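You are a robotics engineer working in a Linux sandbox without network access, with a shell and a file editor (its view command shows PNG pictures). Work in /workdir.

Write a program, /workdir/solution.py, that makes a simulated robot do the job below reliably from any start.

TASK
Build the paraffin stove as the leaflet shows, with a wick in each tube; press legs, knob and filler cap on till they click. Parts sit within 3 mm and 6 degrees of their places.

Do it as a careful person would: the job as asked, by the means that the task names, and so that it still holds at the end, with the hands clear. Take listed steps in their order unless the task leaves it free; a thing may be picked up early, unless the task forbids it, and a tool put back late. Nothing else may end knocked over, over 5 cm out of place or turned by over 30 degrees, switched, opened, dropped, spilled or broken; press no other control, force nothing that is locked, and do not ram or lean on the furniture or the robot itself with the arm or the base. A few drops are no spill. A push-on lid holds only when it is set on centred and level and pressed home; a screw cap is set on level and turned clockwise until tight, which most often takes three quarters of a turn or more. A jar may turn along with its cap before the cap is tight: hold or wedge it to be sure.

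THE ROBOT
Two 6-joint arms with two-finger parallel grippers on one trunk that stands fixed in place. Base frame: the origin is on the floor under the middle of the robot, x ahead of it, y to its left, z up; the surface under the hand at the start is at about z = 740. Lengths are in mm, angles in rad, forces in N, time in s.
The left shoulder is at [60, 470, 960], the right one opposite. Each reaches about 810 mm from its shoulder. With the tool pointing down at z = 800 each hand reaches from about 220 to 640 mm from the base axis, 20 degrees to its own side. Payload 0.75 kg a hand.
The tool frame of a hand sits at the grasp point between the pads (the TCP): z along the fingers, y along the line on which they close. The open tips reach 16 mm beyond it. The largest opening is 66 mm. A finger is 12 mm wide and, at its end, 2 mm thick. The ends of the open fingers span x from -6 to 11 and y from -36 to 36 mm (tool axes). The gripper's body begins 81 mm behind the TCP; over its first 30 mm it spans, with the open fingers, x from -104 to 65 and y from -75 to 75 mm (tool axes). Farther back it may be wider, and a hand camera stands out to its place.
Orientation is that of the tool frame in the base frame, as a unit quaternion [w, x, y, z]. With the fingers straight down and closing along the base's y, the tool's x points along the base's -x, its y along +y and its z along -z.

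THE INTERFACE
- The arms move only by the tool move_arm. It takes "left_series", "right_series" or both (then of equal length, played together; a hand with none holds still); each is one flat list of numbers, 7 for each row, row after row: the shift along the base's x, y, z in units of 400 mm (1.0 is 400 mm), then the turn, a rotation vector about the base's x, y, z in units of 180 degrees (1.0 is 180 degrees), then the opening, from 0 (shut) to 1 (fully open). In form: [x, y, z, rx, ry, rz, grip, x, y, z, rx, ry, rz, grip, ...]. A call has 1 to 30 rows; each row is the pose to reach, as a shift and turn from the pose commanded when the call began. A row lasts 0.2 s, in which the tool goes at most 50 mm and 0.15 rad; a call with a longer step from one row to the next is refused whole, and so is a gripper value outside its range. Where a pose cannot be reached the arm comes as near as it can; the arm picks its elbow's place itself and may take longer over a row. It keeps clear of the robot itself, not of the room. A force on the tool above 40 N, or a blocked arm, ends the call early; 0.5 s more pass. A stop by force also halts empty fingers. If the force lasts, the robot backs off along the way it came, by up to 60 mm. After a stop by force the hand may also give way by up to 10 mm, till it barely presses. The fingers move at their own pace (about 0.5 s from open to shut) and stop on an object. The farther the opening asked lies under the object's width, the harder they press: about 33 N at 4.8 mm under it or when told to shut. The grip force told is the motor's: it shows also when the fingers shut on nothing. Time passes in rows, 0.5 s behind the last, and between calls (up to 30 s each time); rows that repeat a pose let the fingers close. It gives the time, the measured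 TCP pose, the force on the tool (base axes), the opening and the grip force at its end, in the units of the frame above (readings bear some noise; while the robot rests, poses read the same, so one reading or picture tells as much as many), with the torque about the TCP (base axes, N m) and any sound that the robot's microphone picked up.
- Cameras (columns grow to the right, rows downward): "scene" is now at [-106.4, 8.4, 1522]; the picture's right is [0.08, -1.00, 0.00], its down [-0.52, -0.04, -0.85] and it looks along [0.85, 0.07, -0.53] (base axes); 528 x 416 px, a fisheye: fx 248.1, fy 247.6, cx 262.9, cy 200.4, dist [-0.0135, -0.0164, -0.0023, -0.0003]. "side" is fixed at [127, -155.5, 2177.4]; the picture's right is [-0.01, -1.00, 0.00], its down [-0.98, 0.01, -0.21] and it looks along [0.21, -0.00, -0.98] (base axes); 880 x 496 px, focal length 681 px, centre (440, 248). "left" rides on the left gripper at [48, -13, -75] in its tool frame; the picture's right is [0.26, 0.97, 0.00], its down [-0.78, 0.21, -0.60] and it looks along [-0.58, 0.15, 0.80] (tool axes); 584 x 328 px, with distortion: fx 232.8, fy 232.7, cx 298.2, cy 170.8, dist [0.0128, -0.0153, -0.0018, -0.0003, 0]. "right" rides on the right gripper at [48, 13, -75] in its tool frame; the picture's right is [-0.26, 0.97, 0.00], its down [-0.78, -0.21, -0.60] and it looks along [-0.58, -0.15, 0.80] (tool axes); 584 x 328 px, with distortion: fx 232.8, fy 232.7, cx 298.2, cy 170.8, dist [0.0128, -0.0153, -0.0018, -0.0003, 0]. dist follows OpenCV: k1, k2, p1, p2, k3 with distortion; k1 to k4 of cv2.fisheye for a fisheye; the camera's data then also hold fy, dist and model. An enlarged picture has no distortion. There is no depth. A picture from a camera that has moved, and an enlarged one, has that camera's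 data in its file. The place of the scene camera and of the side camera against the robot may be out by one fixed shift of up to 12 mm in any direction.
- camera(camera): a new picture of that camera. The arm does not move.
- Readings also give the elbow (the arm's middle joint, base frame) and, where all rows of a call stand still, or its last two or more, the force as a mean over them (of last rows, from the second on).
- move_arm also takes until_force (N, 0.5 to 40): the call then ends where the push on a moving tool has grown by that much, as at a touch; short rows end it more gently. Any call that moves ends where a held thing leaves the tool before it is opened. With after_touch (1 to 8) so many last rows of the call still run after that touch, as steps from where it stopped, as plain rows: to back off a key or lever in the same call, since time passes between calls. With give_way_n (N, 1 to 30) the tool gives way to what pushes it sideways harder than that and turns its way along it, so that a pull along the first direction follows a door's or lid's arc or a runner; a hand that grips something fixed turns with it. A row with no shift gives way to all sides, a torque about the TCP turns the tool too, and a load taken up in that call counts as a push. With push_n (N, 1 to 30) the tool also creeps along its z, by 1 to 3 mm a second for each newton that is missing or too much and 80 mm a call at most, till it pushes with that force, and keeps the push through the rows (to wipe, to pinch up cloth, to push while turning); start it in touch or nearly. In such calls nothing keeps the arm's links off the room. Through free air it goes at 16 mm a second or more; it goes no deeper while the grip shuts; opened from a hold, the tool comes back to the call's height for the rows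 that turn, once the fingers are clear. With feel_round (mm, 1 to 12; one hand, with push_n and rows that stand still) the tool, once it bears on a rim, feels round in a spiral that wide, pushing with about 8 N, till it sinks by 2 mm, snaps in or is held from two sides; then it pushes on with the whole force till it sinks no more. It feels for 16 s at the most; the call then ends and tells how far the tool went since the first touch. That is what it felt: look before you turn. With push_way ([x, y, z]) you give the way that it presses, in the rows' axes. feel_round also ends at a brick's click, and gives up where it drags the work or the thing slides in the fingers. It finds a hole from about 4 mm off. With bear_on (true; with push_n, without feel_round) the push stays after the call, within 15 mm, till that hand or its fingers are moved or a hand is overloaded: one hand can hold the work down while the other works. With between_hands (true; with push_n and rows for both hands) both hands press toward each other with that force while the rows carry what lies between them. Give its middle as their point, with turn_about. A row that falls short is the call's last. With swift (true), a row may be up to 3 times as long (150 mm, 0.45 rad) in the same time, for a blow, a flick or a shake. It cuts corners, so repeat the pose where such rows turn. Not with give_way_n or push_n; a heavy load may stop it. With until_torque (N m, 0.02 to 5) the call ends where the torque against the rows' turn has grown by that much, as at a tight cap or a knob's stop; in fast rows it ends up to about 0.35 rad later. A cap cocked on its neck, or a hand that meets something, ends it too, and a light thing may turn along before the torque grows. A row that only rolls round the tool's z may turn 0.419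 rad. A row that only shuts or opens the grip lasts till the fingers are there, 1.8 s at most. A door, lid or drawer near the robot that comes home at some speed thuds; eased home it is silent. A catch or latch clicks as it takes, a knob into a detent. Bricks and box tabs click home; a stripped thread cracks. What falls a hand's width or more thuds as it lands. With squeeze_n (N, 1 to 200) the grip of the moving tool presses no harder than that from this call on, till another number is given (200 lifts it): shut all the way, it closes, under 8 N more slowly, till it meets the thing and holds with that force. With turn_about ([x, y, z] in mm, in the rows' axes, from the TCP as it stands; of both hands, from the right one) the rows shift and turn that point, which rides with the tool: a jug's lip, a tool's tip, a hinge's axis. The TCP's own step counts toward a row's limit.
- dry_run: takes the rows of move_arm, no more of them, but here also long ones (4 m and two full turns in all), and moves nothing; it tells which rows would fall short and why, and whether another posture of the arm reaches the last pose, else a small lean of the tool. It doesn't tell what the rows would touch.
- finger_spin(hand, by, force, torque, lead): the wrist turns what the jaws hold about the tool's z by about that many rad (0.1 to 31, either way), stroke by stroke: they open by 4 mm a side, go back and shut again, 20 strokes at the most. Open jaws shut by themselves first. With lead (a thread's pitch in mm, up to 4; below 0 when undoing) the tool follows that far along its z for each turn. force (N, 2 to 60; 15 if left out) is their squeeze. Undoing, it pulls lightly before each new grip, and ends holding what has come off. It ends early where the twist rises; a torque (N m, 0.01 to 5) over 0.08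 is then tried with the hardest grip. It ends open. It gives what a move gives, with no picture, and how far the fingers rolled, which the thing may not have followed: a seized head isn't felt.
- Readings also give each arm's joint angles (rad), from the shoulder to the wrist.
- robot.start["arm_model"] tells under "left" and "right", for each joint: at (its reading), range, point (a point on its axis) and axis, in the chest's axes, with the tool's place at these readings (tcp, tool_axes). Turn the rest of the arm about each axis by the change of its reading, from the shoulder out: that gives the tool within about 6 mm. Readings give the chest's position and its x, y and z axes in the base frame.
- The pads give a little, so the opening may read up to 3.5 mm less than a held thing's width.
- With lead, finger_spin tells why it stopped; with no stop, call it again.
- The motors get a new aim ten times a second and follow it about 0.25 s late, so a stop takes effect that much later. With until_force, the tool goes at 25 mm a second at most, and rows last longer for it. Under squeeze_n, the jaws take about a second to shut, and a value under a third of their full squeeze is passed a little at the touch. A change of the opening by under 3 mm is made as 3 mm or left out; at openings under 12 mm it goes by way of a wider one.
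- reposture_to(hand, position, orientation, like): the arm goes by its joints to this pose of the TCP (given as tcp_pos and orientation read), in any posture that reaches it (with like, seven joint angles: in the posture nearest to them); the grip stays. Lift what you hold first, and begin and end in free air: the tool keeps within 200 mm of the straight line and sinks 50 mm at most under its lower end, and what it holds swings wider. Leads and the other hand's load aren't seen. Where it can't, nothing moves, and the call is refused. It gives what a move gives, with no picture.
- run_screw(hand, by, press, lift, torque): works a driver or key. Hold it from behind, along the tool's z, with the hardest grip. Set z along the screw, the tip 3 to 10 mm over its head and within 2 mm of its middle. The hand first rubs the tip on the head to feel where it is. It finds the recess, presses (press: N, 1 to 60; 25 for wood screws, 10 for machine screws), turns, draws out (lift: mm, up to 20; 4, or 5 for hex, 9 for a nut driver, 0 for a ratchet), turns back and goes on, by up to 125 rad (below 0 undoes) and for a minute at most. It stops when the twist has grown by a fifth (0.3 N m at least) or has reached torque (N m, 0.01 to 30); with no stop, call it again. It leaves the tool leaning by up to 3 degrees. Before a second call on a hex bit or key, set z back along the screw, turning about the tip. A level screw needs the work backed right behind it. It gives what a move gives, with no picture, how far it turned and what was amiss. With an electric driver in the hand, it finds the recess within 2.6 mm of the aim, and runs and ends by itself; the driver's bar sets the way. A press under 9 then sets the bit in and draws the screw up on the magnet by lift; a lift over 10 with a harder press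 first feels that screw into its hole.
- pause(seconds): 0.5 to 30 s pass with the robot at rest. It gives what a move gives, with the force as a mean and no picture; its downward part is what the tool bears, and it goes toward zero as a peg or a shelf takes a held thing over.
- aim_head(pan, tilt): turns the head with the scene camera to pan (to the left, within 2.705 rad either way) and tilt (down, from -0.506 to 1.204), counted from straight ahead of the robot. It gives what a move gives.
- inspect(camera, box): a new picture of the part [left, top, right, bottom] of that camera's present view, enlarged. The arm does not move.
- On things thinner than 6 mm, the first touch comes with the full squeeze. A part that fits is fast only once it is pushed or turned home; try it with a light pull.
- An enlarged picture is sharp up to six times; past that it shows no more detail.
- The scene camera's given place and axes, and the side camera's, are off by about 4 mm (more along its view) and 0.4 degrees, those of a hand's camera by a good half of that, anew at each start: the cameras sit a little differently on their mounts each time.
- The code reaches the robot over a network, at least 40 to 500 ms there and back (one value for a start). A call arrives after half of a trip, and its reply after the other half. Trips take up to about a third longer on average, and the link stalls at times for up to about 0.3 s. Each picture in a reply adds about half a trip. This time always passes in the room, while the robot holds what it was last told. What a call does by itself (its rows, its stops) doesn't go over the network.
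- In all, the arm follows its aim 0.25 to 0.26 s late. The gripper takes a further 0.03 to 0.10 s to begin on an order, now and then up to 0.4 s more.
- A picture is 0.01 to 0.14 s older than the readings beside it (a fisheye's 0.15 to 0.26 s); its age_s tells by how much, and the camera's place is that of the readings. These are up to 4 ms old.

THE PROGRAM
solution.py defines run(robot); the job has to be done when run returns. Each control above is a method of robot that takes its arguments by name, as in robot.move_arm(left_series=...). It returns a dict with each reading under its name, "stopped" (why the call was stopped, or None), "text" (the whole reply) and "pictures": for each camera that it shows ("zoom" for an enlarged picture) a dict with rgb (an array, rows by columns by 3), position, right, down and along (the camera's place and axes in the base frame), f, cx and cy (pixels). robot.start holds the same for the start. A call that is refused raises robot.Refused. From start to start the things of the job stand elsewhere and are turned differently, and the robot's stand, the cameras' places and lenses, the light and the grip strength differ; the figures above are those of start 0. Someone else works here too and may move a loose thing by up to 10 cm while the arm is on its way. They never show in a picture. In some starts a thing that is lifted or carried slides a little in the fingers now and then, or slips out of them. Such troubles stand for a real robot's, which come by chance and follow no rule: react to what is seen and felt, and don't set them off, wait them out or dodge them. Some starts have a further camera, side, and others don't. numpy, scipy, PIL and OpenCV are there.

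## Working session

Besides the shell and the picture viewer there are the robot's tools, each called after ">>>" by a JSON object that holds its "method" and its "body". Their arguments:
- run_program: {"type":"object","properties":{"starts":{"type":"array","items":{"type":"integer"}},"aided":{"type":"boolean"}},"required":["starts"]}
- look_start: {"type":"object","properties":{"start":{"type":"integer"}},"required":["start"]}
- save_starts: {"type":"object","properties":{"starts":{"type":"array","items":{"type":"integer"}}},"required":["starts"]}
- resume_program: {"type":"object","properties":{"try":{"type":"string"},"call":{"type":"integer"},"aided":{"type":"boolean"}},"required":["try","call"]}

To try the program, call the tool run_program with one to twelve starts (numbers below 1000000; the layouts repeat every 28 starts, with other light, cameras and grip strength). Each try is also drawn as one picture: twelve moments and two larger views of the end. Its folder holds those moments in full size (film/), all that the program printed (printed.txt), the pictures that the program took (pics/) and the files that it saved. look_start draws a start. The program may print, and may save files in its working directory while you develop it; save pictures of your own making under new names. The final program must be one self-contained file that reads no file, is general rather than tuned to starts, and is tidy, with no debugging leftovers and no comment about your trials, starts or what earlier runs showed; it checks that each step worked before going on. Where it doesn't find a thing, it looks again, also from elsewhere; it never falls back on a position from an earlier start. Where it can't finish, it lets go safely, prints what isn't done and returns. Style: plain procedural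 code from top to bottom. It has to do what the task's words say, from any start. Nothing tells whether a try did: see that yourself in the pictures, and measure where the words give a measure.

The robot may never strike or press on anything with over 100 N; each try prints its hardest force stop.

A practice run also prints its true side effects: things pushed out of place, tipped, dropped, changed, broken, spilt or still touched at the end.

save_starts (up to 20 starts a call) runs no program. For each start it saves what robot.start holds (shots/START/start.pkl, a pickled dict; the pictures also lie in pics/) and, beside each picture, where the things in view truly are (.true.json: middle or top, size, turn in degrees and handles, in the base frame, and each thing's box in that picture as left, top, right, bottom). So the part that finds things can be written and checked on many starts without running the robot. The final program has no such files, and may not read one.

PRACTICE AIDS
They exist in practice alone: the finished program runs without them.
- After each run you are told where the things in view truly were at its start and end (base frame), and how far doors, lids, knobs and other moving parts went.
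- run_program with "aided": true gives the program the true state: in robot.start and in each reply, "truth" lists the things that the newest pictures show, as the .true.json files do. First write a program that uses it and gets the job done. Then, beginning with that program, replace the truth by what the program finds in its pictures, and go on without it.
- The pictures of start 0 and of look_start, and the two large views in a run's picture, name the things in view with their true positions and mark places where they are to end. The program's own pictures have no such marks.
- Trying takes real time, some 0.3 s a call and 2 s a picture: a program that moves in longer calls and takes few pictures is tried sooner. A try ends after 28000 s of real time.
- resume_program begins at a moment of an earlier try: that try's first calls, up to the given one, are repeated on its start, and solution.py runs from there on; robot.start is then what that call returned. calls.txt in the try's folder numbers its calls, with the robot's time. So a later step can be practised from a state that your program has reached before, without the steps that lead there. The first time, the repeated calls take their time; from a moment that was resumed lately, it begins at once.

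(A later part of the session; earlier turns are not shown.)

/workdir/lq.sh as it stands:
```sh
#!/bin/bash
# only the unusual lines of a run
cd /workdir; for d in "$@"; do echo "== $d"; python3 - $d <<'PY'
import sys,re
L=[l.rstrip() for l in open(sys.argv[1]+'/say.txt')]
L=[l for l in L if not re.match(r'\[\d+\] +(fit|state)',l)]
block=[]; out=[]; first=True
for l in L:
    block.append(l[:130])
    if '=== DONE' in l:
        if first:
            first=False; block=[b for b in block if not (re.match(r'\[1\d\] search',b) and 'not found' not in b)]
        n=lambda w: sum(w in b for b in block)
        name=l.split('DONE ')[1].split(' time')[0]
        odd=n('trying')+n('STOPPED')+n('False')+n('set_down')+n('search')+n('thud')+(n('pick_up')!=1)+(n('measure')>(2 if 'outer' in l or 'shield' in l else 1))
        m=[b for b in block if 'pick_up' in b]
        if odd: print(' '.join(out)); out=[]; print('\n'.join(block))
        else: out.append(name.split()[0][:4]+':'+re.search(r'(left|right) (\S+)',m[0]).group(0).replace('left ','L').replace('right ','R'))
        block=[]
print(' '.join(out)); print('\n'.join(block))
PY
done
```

```bash
cd /workdir && ./lq.sh runs/030_start51 runs/030_start54 runs/030_start44 runs/030_start49 runs/030_start52 runs/030_start42 runs/030_start45 runs/030_start53
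```

```text
== runs/030_start51

[14] search knob not found
[108] search knob not found
[110] search knob [ 474. -151.  761.] [-0.85  0.53 -0.01]
[124] pick_up filler cap left -5.7 t20d h14 width 27.7 [0.6, -2.9, -2.2]
[133] set_down filler cap [296.9  -49.95 751.65] [ 0. -0.  1.]
[145] pick_up filler cap right -4.8 t30u h11 width 27.7 [2.5, 2.2, -3.0]
[155] measure [-0.64  0.4  22.34] [1.55 0.1 ]
[160] enter True [ 0.19 -0.45  1.4 ] [-0.01  0.08] [7.8, 5.2, -1.4]
[163] SOUND heard: snap
[164] press True [ 0.01 -0.34 -1.01] [ 0.01 -0.11]
[166] === DONE filler cap 1 time 259.9 real 453.99
knob:R-9.7 wick:L-2.6 wick:L-1.5 wick:L-1.8 wick:L-0.7 wick:L-1.3 wick:L-0.8 wick:L-1.6 wick:L-1.8
[436] pick_up inner sleeve left 0.7 t60d h66 width 56.6 [-2.4, 5.1, 0.1]
[439] STOPPED reposture_to stopped (left hand): F 50 N ; the commanded pose is now the measured one
[447] measure [ 0.33 -1.02 28.04] [ 0.   -1.21]
[450] enter True [-0.26 -0.42  1.72] [-0.13 -0.02] [0.3, -1.7, -1.1]
[455] seated True inner sleeve [-0.    0.35  0.29] [ 0.03 -0.13]
[455] === DONE inner sleeve 11 time 684.8 real 1146.26

[465] pick_up outer sleeve right -6.2 t50d h83 width 3.1 [2.3, 3.1, -3.0]
[477] measure [ -3.02   2.   108.02] [ 0.26 -3.34]
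[481] measure [-1.62  2.06 18.24] [-0.13 -1.2 ]
[485] enter True [ 3.49 -2.41  1.29] [-0.58  0.12] [1.7, -0.2, 1.4]
[494] seated False outer sleeve [-1.21  1.27  4.19] [ 1.28 -1.9 ]
[507] pick_up outer sleeve left -1.7 t40d h79 width 2.7 [-0.9, 0.2, -2.8]
[515] measure [  3.47  -3.44 105.94] [-2.33  3.72]
[519] measure [-0.27  1.33 19.36] [-0.08 -0.72]
[525] enter True [ 0.87 -0.7   0.55] [-0.11  0.21] [4.1, -3.8, 1.8]
[530] seated True outer sleeve [ 0.52 -2.15 -0.38] [0.25 0.61]
[530] === DONE outer sleeve 12 time 777.8 real 1281.69
wind:R-4.9 flam:R-0.6 leg:L-5.7 leg:L1.2 leg:R-0.5 pot:L-5.5
the stove is built
[702] real time 1642.47 {'reposture_to': 449, 'aim_head': 1, 'camera': 1, 'inspect': 143, 'move_arm': 732} fits 58.35
== runs/030_start54

[14] search flame spreader not found
[109] search flame spreader not found
[111] search flame spreader not found
[113] search flame spreader [ 321. -282.  771.] [-0.09 -0.28  0.95]
[131] pick_up filler cap right -8.3 t60d h14 width 27.4 [-1.5, -1.2, -3.0]
[142] measure [-1.24 -0.03 18.83] [-0.64  0.75]
[147] enter True [-0.03  0.11  2.18] [0.18 0.21] [8.5, 1.8, -3.6]
[150] SOUND heard: snap
[151] press True [-0.05 -0.42 -0.47] [-0.14  0.36]
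[153] === DONE filler cap 1 time 223.0 real 363.47
knob:R-10.2 wick:L-3.6 wick:L-1.8 wick:L-3.7 wick:L-1.2
[323] pick_up wick left -2.7 t60u h73 width 6.5 [0.2, 0.2, -2.9]
[331] measure [ 3.27 -3.22 78.62] [-0.07  0.8 ]
[341] enter False [-0.26  0.95 69.61] [-0.6   1.01] [-5.7, 7.1, 2.1]
[348] measure [ 3.76  1.95 76.37] [-1.75  0.71]
[351] enter True [-1.06  2.53 53.83] [0.59 0.2 ] [-4.2, 8.1, -1.7]
[356] seated True wick [-0.16 -0.28  0.14] [ 0.01 -0.04]
[356] === DONE wick 7 time 520.8 real 839.69
wick:L-1.0 wick:L-1.5 wick:L-1.3 inne:R-0.3 oute:R-5.2
[512] pick_up wind shield right -3.9 t50d h81 width 2.5 [2.2, 2.3, -3.4]
[525] measure [ 70.92  -0.82 127.72] [-42.36   1.17]
trying again: the wind shield has shifted in the fingers
trying again: the stove is no longer where it was
[545] set_down wind shield [ 451.18 -249.95  751.73] [ 0. -0.  1.]
[554] pick_up wind shield right 1.0 t50d h81 width 3.2 [4.9, 4.3, -2.0]
[561] set_down wind shield [ 462.32 -276.84  751.73] [ 0. -0.  1.]
[570] pick_up wind shield right -0.6 t50d h81 width 3.2 [5.3, 5.3, -2.8]
[579] measure [ -4.99  -3.07 109.19] [-0.06 -0.19]
[583] measure [ 0.18  0.4  18.53] [-0.24 -0.03]
[585] enter True [ 0.53 -0.71 -0.26] [-0.09  0.08] [-2.5, -4.2, -4.1]
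[590] seated True wind shield [-0.84  1.09 -0.31] [ 0.1  -0.15]
[590] === DONE wind shield 13 time 811.2 real 1364.16

trying again: the flame spreader lies otherwise than it seemed
[604] pick_up flame spreader right 0.7 t50d h21 width 12.6 [4.3, 1.3, -1.6]
[611] measure [ 1.59 -0.74 16.14] [-0.03  0.82]
[617] enter True [0.04 0.89 0.17] [-0.11 -0.05] [1.5, 1.8, -1.2]
[622] seated True flame spreader [-0.69 -0.38 -0.66] [-0.27 -0.  ]
[622] === DONE flame spreader 14 time 851.0 real 1416.92
leg:R-7.9 leg:L-0.3 leg:R0.3
[716] pick_up pot stand left -1.5 t0u h-1 width 45.4 [5.5, -2.8, -4.4]
[734] pick_up pot stand right -0.3 t90u h2 width 2.9 [0.8, 0.4, 0.2]
[744] measure [ 2.57 -4.61 21.38] [-0.18  1.  ]
[747] enter True [-0.79 -0.51  2.1 ] [ 0.09 -0.18] [-7.0, -1.3, -4.1]
[752] seated True pot stand [-1.46 -0.36 -2.56] [0.07 0.53]
[752] === DONE pot stand 18 time 1038.4 real 1689.28

the stove is built
[756] real time 1694.21 {'reposture_to': 431, 'aim_head': 1, 'camera': 1, 'inspect': 152, 'move_arm': 856} fits 58.19
== runs/030_start44
fill:R-6.9 knob:R0.7 wick:L-7.9 wick:L-3.3 wick:L-5.9 wick:L-1.5
[290] pick_up wick left -4.5 t60d h73 width 6.4 [4.9, -2.5, 0.3]
[300] measure [ 6.98 -3.6  74.03] [-2.49  1.85]
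[303] measure [-0.38 -1.99 78.14] [0.4  0.45]
[308] enter True [-0.25  1.67 56.56] [0.02 0.02] [4.5, -8.6, 0.6]
[313] seated True wick [0.37 0.19 0.06] [-0.15 -0.11]
[313] === DONE wick 7 time 467.6 real 788.26
wick:L-1.0
[345] pick_up wick left -1.7 t60d h73 width 6.4 [2.6, -0.2, -1.9]
[356] measure [ 8.64 -4.3  74.29] [-3.   1.9]
[362] measure [-2.58  1.1  80.4 ] [0.22 0.13]
[365] enter True [-1.23  1.67 50.18] [ 0.49 -0.69] [-2.0, 4.5, -4.1]
[370] seated True wick [0.53 0.39 0.04] [-0.02 -0.17]
[370] === DONE wick 9 time 545.7 real 945.55

[380] pick_up wick left -1.3 t60d h73 width 6.4 [1.8, -0.7, -0.7]
[392] measure [ 7.94 -2.55 75.84] [-1.94  0.65]
[399] measure [ 0.6  -0.61 77.91] [-0.47  0.55]
[404] enter True [ 1.17 -0.95 61.32] [-0.24 -0.16] [0.2, 0.8, 0.5]
[409] seated True wick [-0.39 -0.06  0.06] [-0.13  0.09]
[409] === DONE wick 10 time 594.0 real 1038.96
inne:R-0.1 oute:R-2.8
[484] pick_up wind shield right -3.2 t40u h81 width 2.8 [0.9, 0.0, -2.5]
[490] measure [ -8.06  -2.86 107.38] [ 0.42 -0.45]
[494] measure [ -1.87   1.79 106.93] [-0.29 -0.1 ]
[500] measure [ 1.58  1.67 19.97] [-0.35  0.12]
[503] enter True [0.21 0.33 1.61] [-0.29 -0.15] [-6.7, -7.1, -5.1]
[508] seated True wind shield [-1.01  1.06 -0.67] [ 0.03 -0.15]
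[508] === DONE wind shield 13 time 709.0 real 1233.07
flam:R-0.1 leg:R-5.1 leg:L-0.2 leg:R0.0
[639] pick_up pot stand left -0.3 t0u h-1 width 45.2 [1.0, -1.0, -4.3]
trying again: the pot stand lies otherwise than it seemed
[668] pick_up pot stand right 0.7 t90u h2 width 2.8 [-1.3, -1.3, -0.1]
[679] measure [ 3.95 -8.09 20.25] [-0.29  0.68]
[683] measure [ 0.1  -0.14 22.79] [-0.3  -0.07]
[685] enter True [-0.73 -0.83  4.68] [ 0.45 -0.37] [-3.0, -0.6, -4.9]
[690] seated True pot stand [ 0.27 -0.69 -2.93] [-0.09  0.05]
[690] === DONE pot stand 18 time 967.5 real 1596.9

the stove is built
[695] real time 1603.69 {'reposture_to': 414, 'aim_head': 1, 'camera': 1, 'inspect': 149, 'move_arm': 779} fits 50.32
== runs/030_start49

[14] search knob not found
trying again: the left arm could not be calibrated
[137] search knob not found
[139] search knob not found
[141] search knob not found
[144] search knob [ 483. -168.  761.] [ 0.71  0.71 -0.01]
[157] pick_up filler cap right -6.0 t40u h14 width 27.4 [1.8, 1.9, -1.5]
[168] measure [-1.35 -1.63 16.45] [0.04 1.18]
[176] enter True [0.18 2.13 7.76] [-0.77 -0.33] [1.5, 0.1, 0.7]
[179] SOUND heard: snap
[180] press True [ 0.15  0.33 -1.11] [-0.49  0.44]
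[182] === DONE filler cap 1 time 330.6 real 523.69

[197] pick_up knob right -5.8 t90u h12 width 23.5 [-8.1, -5.0, -1.5]
[205] set_down knob [ 510.88 -314.19  761.34] [ 0.87  0.48 -0.  ]
[214] pick_up knob right -5.6 t85d h14 width 17.3 [5.2, 1.2, -0.8]
[227] measure [-2.21  0.04 24.15] [0.62 0.8 ]
[232] enter True [-0.28  0.03  5.85] [0.06 0.08] [-0.2, 1.9, -3.9]
[234] SOUND heard: snap
[235] press True [-0.09  0.34  0.25] [0.09 0.04]
[237] === DONE knob 2 time 434.3 real 675.25
wick:L-2.3 wick:L-1.2 wick:L-1.9 wick:L-0.4 wick:L-0.7 wick:L-0.8 wick:L-1.2 wick:L-1.9 inne:R-0.4 oute:R-5.7
[520] pick_up wind shield right -5.5 t50d h81 width 3.6 [-7.2, -1.8, -3.2]
[528] measure [  1.66  -6.27 108.69] [-0.7  -1.24]
[532] measure [ -1.05  -1.24 103.79] [ 0.05 -0.33]
[537] measure [-0.14  1.94 22.49] [-0.35  0.34]
[543] enter True [ 0.2  -0.06  1.17] [-0.09 -0.23] [0.3, 1.7, -2.0]
[548] seated True wind shield [ 0.37 -1.03  0.3 ] [0.11 0.36]
[548] === DONE wind shield 13 time 947.3 real 1493.25
flam:L-0.3 leg:L-2.0 leg:L1.0 leg:R-0.5 pot:L-3.2
the stove is built
[698] real time 1840.42 {'reposture_to': 494, 'aim_head': 1, 'camera': 1, 'inspect': 185, 'move_arm': 864} fits 51.58
== runs/030_start52
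fill:R-9.0
[160] pick_up knob left -12.3 t90d h12 width 23.4 [2.9, -1.3, -5.6]
[170] set_down knob [548.94 235.7  761.39] [0.57 0.82 0.  ]
[179] pick_up knob left -4.7 t75u h14 width 17.5 [6.7, -2.1, -1.1]
[188] measure [ 0.77 -0.29 27.06] [-0.15 -0.36]
[194] enter True [-0.23  0.66 10.28] [-0.28  0.23] [0.4, -0.6, -0.9]
[196] SOUND heard: snap
[197] press True [-0.19  0.15  0.16] [ 0.12 -0.07]
[199] === DONE knob 2 time 305.9 real 495.01
wick:L-4.7 wick:L-2.0 wick:L-2.8 wick:L-1.1 wick:L-2.1 wick:L-0.9 wick:L-1.7
[408] pick_up wick left -1.6 t60d h73 width 6.5 [5.8, -0.8, -2.3]
[423] measure [ 5.4  -2.95 75.46] [-0.43  0.26]
[430] measure [ 0.23 -1.91 72.71] [0.31 0.07]
[432] enter True [-0.79  1.01 54.88] [ 0.28 -0.27] [-2.3, 5.3, -3.8]
[437] seated True wick [ 0.07 -0.54  0.17] [-0.07 -0.03]
[437] === DONE wick 10 time 639.5 real 1066.85
inne:R-0.4
[476] pick_up outer sleeve right -5.2 t50d h83 width 3.0 [1.3, 3.0, -3.8]
[485] measure [ -6.08   5.51 107.44] [-0.36 -5.07]
[489] measure [  0.5   -0.5  100.72] [-0.53 -0.1 ]
[493] measure [ 0.34 -1.43 18.4 ] [0.22 0.25]
[495] enter True [ 0.66  0.67 -0.22] [-0.21 -0.06] [2.4, 3.1, 1.1]
[500] seated True outer sleeve [-0.54  0.98 -0.08] [-0.06 -0.08]
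[500] === DONE outer sleeve 12 time 714.9 real 1186.91
wind:R-3.8
trying again: the flame spreader is no longer where it was
[546] search flame spreader [ 395. -174.  766.] [-0. -0.  1.]
[555] pick_up flame spreader right 0.4 t50d h21 width 12.3 [-4.6, -7.2, -0.9]
[564] measure [ 0.46  0.43 15.82] [ 0.2  -0.03]
[566] enter True [ 0.01 -0.47  1.24] [0.14 0.06] [-8.4, -10.6, -4.3]
[571] seated True flame spreader [1.16 0.84 0.31] [ 0.09 -0.14]
[571] === DONE flame spreader 14 time 794.5 real 1297.12
leg:R-8.2 leg:L0.1 leg:R0.1
[664] pick_up pot stand left -0.2 t0d h-4 width 43.9 [-2.0, 0.6, -4.7]
[682] pick_up pot stand right -0.7 t90d h2 width 2.9 [0.7, -1.5, -0.1]
[691] measure [ 1.06  1.67 21.99] [ 0.93 -0.2 ]
[694] enter True [-0.37 -0.42  2.28] [-0.18  0.35] [-2.3, -3.8, -4.5]
[699] seated True pot stand [-0.17 -0.68 -1.6 ] [ 0.14 -0.06]
[699] === DONE pot stand 18 time 978.3 real 1564.95

the stove is built
[705] real time 1571.91 {'reposture_to': 432, 'aim_head': 1, 'camera': 1, 'inspect': 133, 'move_arm': 732} fits 59.41
== runs/030_start42
fill:R-5.6
[152] pick_up knob right -5.4 t45u h14 width 17.2 [0.5, 1.6, -2.4]
[162] measure [-3.02  1.76 26.24] [9.1  0.06]
[165] measure [-1.17 -0.97 22.93] [-0.42  0.04]
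[171] enter True [0.19 1.63 9.77] [-0.6  -0.63] [2.8, 8.4, 1.2]
[173] SOUND heard: snap
[174] press True [0.56 2.08 0.79] [ 0.12 -0.48]
[176] === DONE knob 2 time 285.7 real 480.56
wick:L-3.3 wick:L-1.6 wick:L-2.6 wick:L-1.0 wick:L-2.0 wick:L-0.9 wick:L-1.7 wick:L-1.9 inne:R-1.6 oute:R-8.7 wind:R-6.7 flam:R-2.4 leg:L-7.7 leg:L1.2 leg:R0.5
[634] pick_up pot stand left -0.1 t0d h-1 width 44.6 [3.1, -0.1, -4.5]
[652] pick_up pot stand right -0.8 t90d h2 width 2.6 [0.7, -0.1, -0.3]
[660] measure [-0.62  1.61 20.95] [0.63 0.35]
[664] enter True [-0.87  0.66  4.42] [-0.13 -0.  ] [-0.9, -0.1, -0.6]
[669] seated True pot stand [-1.    0.83 -1.89] [ 0.25 -0.1 ]
[669] === DONE pot stand 18 time 1006.1 real 1605.26

the stove is built
[673] real time 1610.76 {'reposture_to': 436, 'aim_head': 1, 'camera': 1, 'inspect': 142, 'move_arm': 764} fits 48.67
== runs/030_start45
fill:R-8.1 knob:R-11.4 wick:L-7.2 wick:L-2.9 wick:L-4.5 wick:L-1.3 wick:L-3.9
[333] pick_up wick left -1.0 t60d h73 width 6.5 [-1.2, 1.8, -1.6]
[339] measure [ 1.14 -6.24 75.05] [0.46 0.2 ]
[342] measure [-2.56  0.41 74.14] [-0.02 -0.21]
[347] enter True [ 0.54  0.73 59.2 ] [-0.18 -0.09] [-4.5, 4.6, -1.4]
[352] seated True wick [-0.34 -0.29  0.1 ] [-0.11  0.64]
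[352] === DONE wick 8 time 547.0 real 916.82

[363] pick_up wick left -1.8 t60d h73 width 6.5 [-0.5, -0.8, -4.6]
[373] measure [ 4.67 -5.51 71.28] [0.1  0.45]
[380] measure [-0.2   0.02 77.34] [0.22 0.1 ]
[382] enter True [-0.13 -0.82 58.21] [0.11 0.11] [-2.0, 2.6, -1.2]
[387] seated True wick [ 0.41  0.6  -0.04] [-0.27  0.02]
[387] === DONE wick 9 time 595.4 real 1004.91

[400] pick_up wick left -1.0 t60d h73 width 6.5 [-0.7, -0.7, -1.3]
[410] measure [ 4.68 -4.13 76.32] [0.83 0.7 ]
[413] measure [-0.21 -1.85 71.38] [ 0.16 -0.68]
[415] enter True [-2.16  0.9  57.81] [ 0.2  -0.27] [-0.9, 0.6, -2.3]
[420] seated True wick [ 0.32  0.03 -1.29] [-0.04  0.03]
[420] === DONE wick 10 time 638.5 real 1077.85
inne:R0.0
[459] pick_up outer sleeve right -2.4 t28u h79 width 3.1 [-3.1, 1.2, 0.5]
[466] measure [ -2.16  -6.92 100.12] [0.19 0.46]
[470] measure [-2.21 -1.27 99.04] [0.03 0.32]
[474] measure [-1.37  1.59 17.25] [0.34 0.31]
[476] enter True [1.56 1.45 1.16] [-0.37 -0.38] [11.4, 9.6, 7.4]
[481] seated True outer sleeve [-0.09 -0.49  1.1 ] [0.38 1.19]
[481] === DONE outer sleeve 12 time 715.8 real 1200.48
wind:R-2.2 flam:R0.4 leg:R-4.2 leg:L-0.6 leg:R0.0
[642] pick_up pot stand left 0.2 t0d h-4 width 43.7 [4.7, -2.3, -2.8]
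[659] pick_up pot stand right -0.8 t90d h2 width 2.8 [1.9, 1.3, -0.2]
[668] measure [ 4.33  3.59 20.83] [-0.18  2.06]
[674] enter True [ 0.4  -0.06  1.6 ] [ 0.45 -0.18] [-7.5, -2.8, -6.4]
[679] seated True pot stand [-0.64  1.08  0.07] [-0.21  0.04]
[679] === DONE pot stand 18 time 1006.8 real 1626.88

the stove is built
[683] real time 1633.23 {'reposture_to': 414, 'aim_head': 1, 'camera': 1, 'inspect': 170, 'move_arm': 761} fits 59.59
== runs/030_start53
fill:R-3.2
[148] pick_up knob right -3.7 t90u h12 width 23.1 [1.7, 3.4, -1.1]
[155] set_down knob [ 315.25 -173.13  761.44] [ 0.25  0.97 -0.  ]
[164] pick_up knob right -3.6 t75d h14 width 17.5 [4.3, 6.4, 0.4]
[177] measure [-1.44  0.17 24.55] [1.02 1.11]
[179] enter True [-0.16 -0.38  5.59] [0.04 0.22] [-0.5, -1.7, -0.1]
[181] SOUND heard: snap
[182] press True [0.24 0.04 0.53] [-0.25  0.5 ]
[184] === DONE knob 2 time 305.8 real 483.3
wick:R-6.7 wick:L-3.6 wick:L-4.9 wick:L-1.3 wick:L-4.4 wick:L-1.0 wick:L-1.8
[404] pick_up wick left -1.2 t60d h73 width 6.3 [5.0, -3.5, -0.6]
[411] measure [ 7.23 -2.56 73.42] [0.22 0.1 ]
[414] measure [-0.24  0.68 75.  ] [0.1  0.01]
[416] enter True [-0.19  0.41 56.57] [ 0.31 -0.09] [-2.8, 4.0, -3.8]
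[421] seated True wick [0.08 0.21 0.01] [-0.2   0.25]
[421] === DONE wick 10 time 675.5 real 1087.91
inne:R0.1 oute:R-1.7 wind:R-1.9 flam:R0.4 leg:R-1.9 leg:L-0.1 leg:R0.0
[630] pick_up pot stand left 0.1 t0d h-1 width 44.9 [-3.2, 1.8, -4.6]
[647] pick_up pot stand right -1.1 t90d h2 width 2.6 [0.3, 0.2, -0.1]
[656] measure [ 3.27 -0.9  23.27] [-0.81  0.81]
[660] enter True [-0.33  0.12  3.14] [ 0.07 -0.04] [10.7, 2.1, -5.8]
[665] seated True pot stand [-1.03  0.98 -2.4 ] [-0.09  0.19]
[665] === DONE pot stand 18 time 1038.0 real 1608.95

the stove is built
[670] real time 1616.34 {'reposture_to': 463, 'aim_head': 1, 'camera': 1, 'inspect': 145, 'move_arm': 741} fits 55.03
```

```bash
cd /workdir && sed -n '/^\[436\]/,$p' runs/030_start46/say.txt | cut -c1-200; echo ------; sed -n '/^\[512\]/,/^\[554\]/p' runs/030_start54/say.txt | cut -c1-200; echo -----; sed -n '/^\[109\]/,/^\[164\]/p' runs/030_start38/say.txt | cut -c1-200; cat t11.py; cat fv.py
```

```text
[436] pick_up outer sleeve right -9.4 t50d h83 width 3.7 [1.6, -0.5, -3.5]
[437]   fit223 STOVE [437] sc 0.71 n 754 [ 0.08 -0.09  0.  ] [0.   0.   0.02]
[441]   fit224 STOVE [441] sc 0.70 n 573 [-1.6  -0.37  0.64] [0.05 0.15 0.17]
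[442]   fit225 STOVE [442] sc 0.00 n 0 [0. 0. 0.] [0. 0. 0.]
[442]   fit226 STOVE [442] sc 0.00 n 0 [0. 0. 0.] [0. 0. 0.]
[443]   fit227 STOVE [443] sc 0.65 n 372 [-0.42  0.07 -0.13] [0.06 0.14 0.05]
[443]   fit228 OUTER [441, 443] sc 0.78 n 313 [-2.96 -1.84  3.2 ] [2.09 0.98 1.96]
[443] measure [ -3.09  -1.48 107.66] [ 0.89 -2.17]
stopped: row 2 steps farther than a row can; nothing moved; not fitted: outer sleeve, wind shield, flame spreader, leg, leg, leg, pot stand
[450] set_down outer sleeve [ 481.46 -136.3   751.81] [-0.  0.  1.]
[452] real time 1087.62 {'reposture_to': 309, 'aim_head': 1, 'camera': 1, 'inspect': 99, 'move_arm': 446} fits 42.53
------
[512] pick_up wind shield right -3.9 t50d h81 width 2.5 [2.2, 2.3, -3.4]
[513]   fit251 STOVE [513] sc 0.72 n 721 [ 0.1  -0.01  0.  ] [-0.    0.   -0.04]
[519]   fit252 STOVE [519] sc 0.51 n 406 [-0.6   1.11  0.33] [0.02 0.09 0.21]
[520]   fit253 STOVE [520] sc 0.00 n 0 [0. 0. 0.] [0. 0. 0.]
[520]   fit254 STOVE [520] sc 0.00 n 0 [0. 0. 0.] [0. 0. 0.]
[523]   fit255 STOVE [523] sc 0.38 n 319 [-1.13  0.36 -0.2 ] [-0.12  0.34  0.05]
[523]   fit256 STOVE [523] sc 0.38 n 317 [-1.36  0.75  0.31] [-0.09  0.57 -0.07]
[523]   fit257 SHIELD [519] sc 0.14 n 208 [ 3.51 -1.    0.88] [ 0.48 -6.1   0.18]
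[523]   fit258 SHIELD [519] sc 0.56 n 208 [25.19 -3.98  7.25] [ -3.13 -41.72  -2.21]
[524]   fit259 STOVE [524] sc 0.39 n 322 [-1.17  0.27 -0.39] [-0.16  0.4   0.03]
[524]   fit260 STOVE [524] sc 0.40 n 324 [-1.12 -0.32 -0.8 ] [-0.4   0.31  0.36]
[524]   fit261 SHIELD [519] sc 0.14 n 207 [ 3.81 -1.3   0.58] [ 0.08 -5.74 -0.12]
[524]   fit262 SHIELD [519] sc 0.57 n 193 [27.66 -3.08  6.2 ] [ -1.34 -42.23  -1.27]
[525]   fit263 STOVE [525] sc 0.39 n 323 [-1.11  0.35 -0.29] [-0.15  0.27  0.  ]
[525]   fit264 STOVE [525] sc 0.39 n 321 [-0.45 -0.29 -1.71] [ 0.1  -0.37 -1.62]
[525]   fit265 SHIELD [519] sc 0.13 n 207 [ 4.33 -1.4  -0.26] [-0.11 -5.26 -0.53]
[525]   fit266 SHIELD [519] sc 0.66 n 181 [37.72 -2.23  4.68] [ -0.2  -47.3   -3.66]
[525] measure [ 70.92  -0.82 127.72] [-42.36   1.17]
trying again: the wind shield has shifted in the fingers
[526]   fit267 STOVE [526] sc 0.36 n 692 [-0.27  1.15  0.  ] [-0.    0.    0.24]
[526]   fit268 STOVE [526] sc 0.36 n 692 [-0.28  1.15 -0.  ] [-0.    0.    0.24]
trying again: the stove is no longer where it was
[532]   fit269 STOVE [532] sc 0.54 n 760 [-1.21  1.89 -0.03] [-0.21  0.01 -1.8 ]
[532]   fit270 STOVE [532] sc 0.53 n 764 [-1.07  2.06 -0.02] [-0.   -0.08 -2.3 ]
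[532]   fit271 STOVE [532] sc 0.56 n 733 [-1.1   1.65 -0.01] [ 0.12 -0.14  5.5 ]
[532]   fit272 STOVE [532] sc 0.72 n 717 [-1.2   1.95 -0.02] [0.15 0.03 0.53]
[532]   fit273 STOVE [532] sc 0.59 n 698 [-1.06  2.43  0.  ] [ 0.4  -0.1  -4.06]
[532]   fit274 STOVE [532] sc 0.57 n 689 [-1.32  2.12  0.02] [0.53 0.25 1.88]
[532]   fit275 STOVE [532] sc 0.59 n 679 [-1.35  2.18  0.02] [0.55 0.34 1.62]
[538]   fit276 BOARD [533, 534, 535, 536, 537, 538] sc 0.86 n 268 [ 0.32 -0.39 -0.  ] [ 0.    0.   -0.01]
[539]   fit277 STOVE [539] sc 0.72 n 721 [-0.17 -0.2  -0.  ] [ 0.   0.  -0.1]
[545] set_down wind shield [ 451.18 -249.95  751.73] [ 0. -0.  1.]
[549]   fit278 SHIELD [549] sc 0.86 n 178 [-3.02 -0.05  1.04] [ 0.5  -0.18 -0.  ]
[551]   fit279 SHIELD [549, 551] sc 0.85 n 276 [-0.07 -0.74  0.29] [-0.9  -0.28 -0.01]
[554] pick_up wind shield right 1.0 t50d h81 width 3.2 [4.9, 4.3, -2.0]
-----
[109] pick_up filler cap right -4.4 t30u h11 width 28.2 [-0.8, -1.0, -2.8]
[110]   fit78 STOVE [110] sc 0.65 n 532 [0.01 0.02 0.  ] [0.   0.   0.08]
[116]   fit79 STOVE [116] sc 0.79 n 55 [-0.01  0.2   0.24] [ 0.12 -0.05  0.09]
[121]   fit80 STOVE [121] sc 0.72 n 197 [ 0.2  -0.29 -0.35] [-0.06  0.01 -0.09]
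[121]   fit81 CAP [116, 121] sc 0.67 n 122 [-1.15 -1.09 -0.74] [ 0.01  1.44 -0.04]
[121] measure [-1.51 -2.36 17.6 ] [1.47 0.2 ]
[123] enter True [ 0.22 -0.19  3.21] [-0.14 -0.02] [-5.7, -1.7, -1.9]
[131] press False [-0.39 -1.02 -2.17] [0.31 0.41]
[133]   fit82 STOVE [133] sc 0.80 n 54 [-0.3   0.03  0.36] [ 0.15 -0.07 -0.01]
[134]   fit83 STOVE [134] sc 0.71 n 199 [-0.   -0.51 -0.28] [-0.03 -0.01 -0.18]
[134]   fit84 CAP [133, 134] sc 0.58 n 115 [-0.15  0.67  3.24] [1.84 1.52 0.06]
[134]   fit85 CAP [133, 134] sc 0.60 n 112 [-0.19  0.69  3.24] [1.9  1.89 0.07]
[137]   fit86 STOVE [137] sc 0.79 n 136 [-0.34 -0.47 -0.36] [-0.01 -0.03 -0.13]
[137]   fit87 CAP [133, 134, 137] sc 0.58 n 168 [0.12 0.52 3.4 ] [ 0.51 -0.79  0.01]
[137]   fit88 CAP [133, 134, 137] sc 0.58 n 168 [0.12 0.51 3.41] [ 0.46 -0.86  0.04]
[137] measure [ 1.24  0.07 23.05] [-0.88 -0.32]
[142] enter True [0.49 0.5  7.51] [-0.45 -0.12] [5.6, 2.9, 0.5]
[150] press False [0.54 0.31 0.71] [0.08 0.01]
trying again: the filler cap does not go home
[152]   fit89 STOVE [152] sc 0.65 n 513 [-0.07 -0.36  0.  ] [ 0.    0.   -0.24]
[156]   fit90 STOVE [156] sc 0.80 n 49 [ 0.24 -0.06  0.45] [ 0.21 -0.15  0.13]
[157]   fit91 STOVE [157] sc 0.76 n 139 [-0.05 -0.3  -0.18] [-0.01 -0.03  0.04]
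[157]   fit92 CAP [156, 157] sc 0.64 n 118 [-0.13  0.06  1.06] [-3.14 -1.43 -0.01]
[162]   fit93 STOVE [162] sc 0.75 n 132 [ 0.41 -0.15  0.32] [ 0.   -0.02 -0.02]
[162]   fit94 CAP [156, 157, 162] sc 0.66 n 163 [-0.17  0.07  0.86] [-3.63 -0.69 -0.06]
[162] measure [ 0.17  0.3  21.06] [-0.77  3.84]
[164] enter True [-0.49 -0.29  2.18] [ 0.17 -0.13] [5.5, 2.1, -2.1]
import sys; from lib import *; import lib
log,fits,truth=lib._pk.load(open(sys.argv[1]+'/log.pkl','rb'))
a=int(sys.argv[3]); b=int(sys.argv[4])
for i,(n,kw,r) in enumerate(log):
    if a<=i+1<=b and 'left_tcp_pos' in r:
        who=kw.get('hand') or [k for k in kw][0][:1]
        print(i+1,n[:4],who[:1],r.get('time_s'),*[(s[0],r.get(s+'_tcp_pos'),r.get(s+'_grip_width'),r.get(s+'_wrist_force')) for s in ('left','right') if sys.argv[2] in (s,'both')],(r.get('stopped') or '')[:80])
if len(sys.argv)>5: print(log[int(sys.argv[5])-1][2]['text'][:500])
# fv.py rundir ncols scale fitnumbers... : overlays of logged fits
import sys,pickle; from lib import *; import lib
d=sys.argv[1]; nc=int(sys.argv[2]); sc=float(sys.argv[3])
log,fits,truth=lib._pk.load(open(d+'/log.pkl','rb')); ims=[]
for n in map(int,sys.argv[4:]):
    f=[f for f in fits if f['n']==n][0]
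    for pid,uv in zip(f['pics'],f['uv']):
        p=Record(**lib._pk.load(open(f'{d}/p{pid}.pic','rb')))
        im=overlay(p,[(uv,(0,255,0) if f['shape']!='TANK' else (0,0,255))],sc)
        cv2.putText(im,f"{n} {f['shape']} p{pid} {p.arm} {f['score']:.2f}",(5,15),0,0.5,(0,255,255),1); ims.append(im)
H=min(i.shape[0] for i in ims); W=max(i.shape[1] for i in ims)
ims=[i[(i.shape[0]-H)//2:][:H] for i in ims]
ims=[cv2.copyMakeBorder(i,0,H-i.shape[0],0,W-i.shape[1],0) for i in ims]
while len(ims)%nc: ims.append(ims[0]*0)
cv2.imwrite('pics/a.png',np.vstack([np.hstack(ims[i:i+nc]) for i in range(0,len(ims),nc)]))
```

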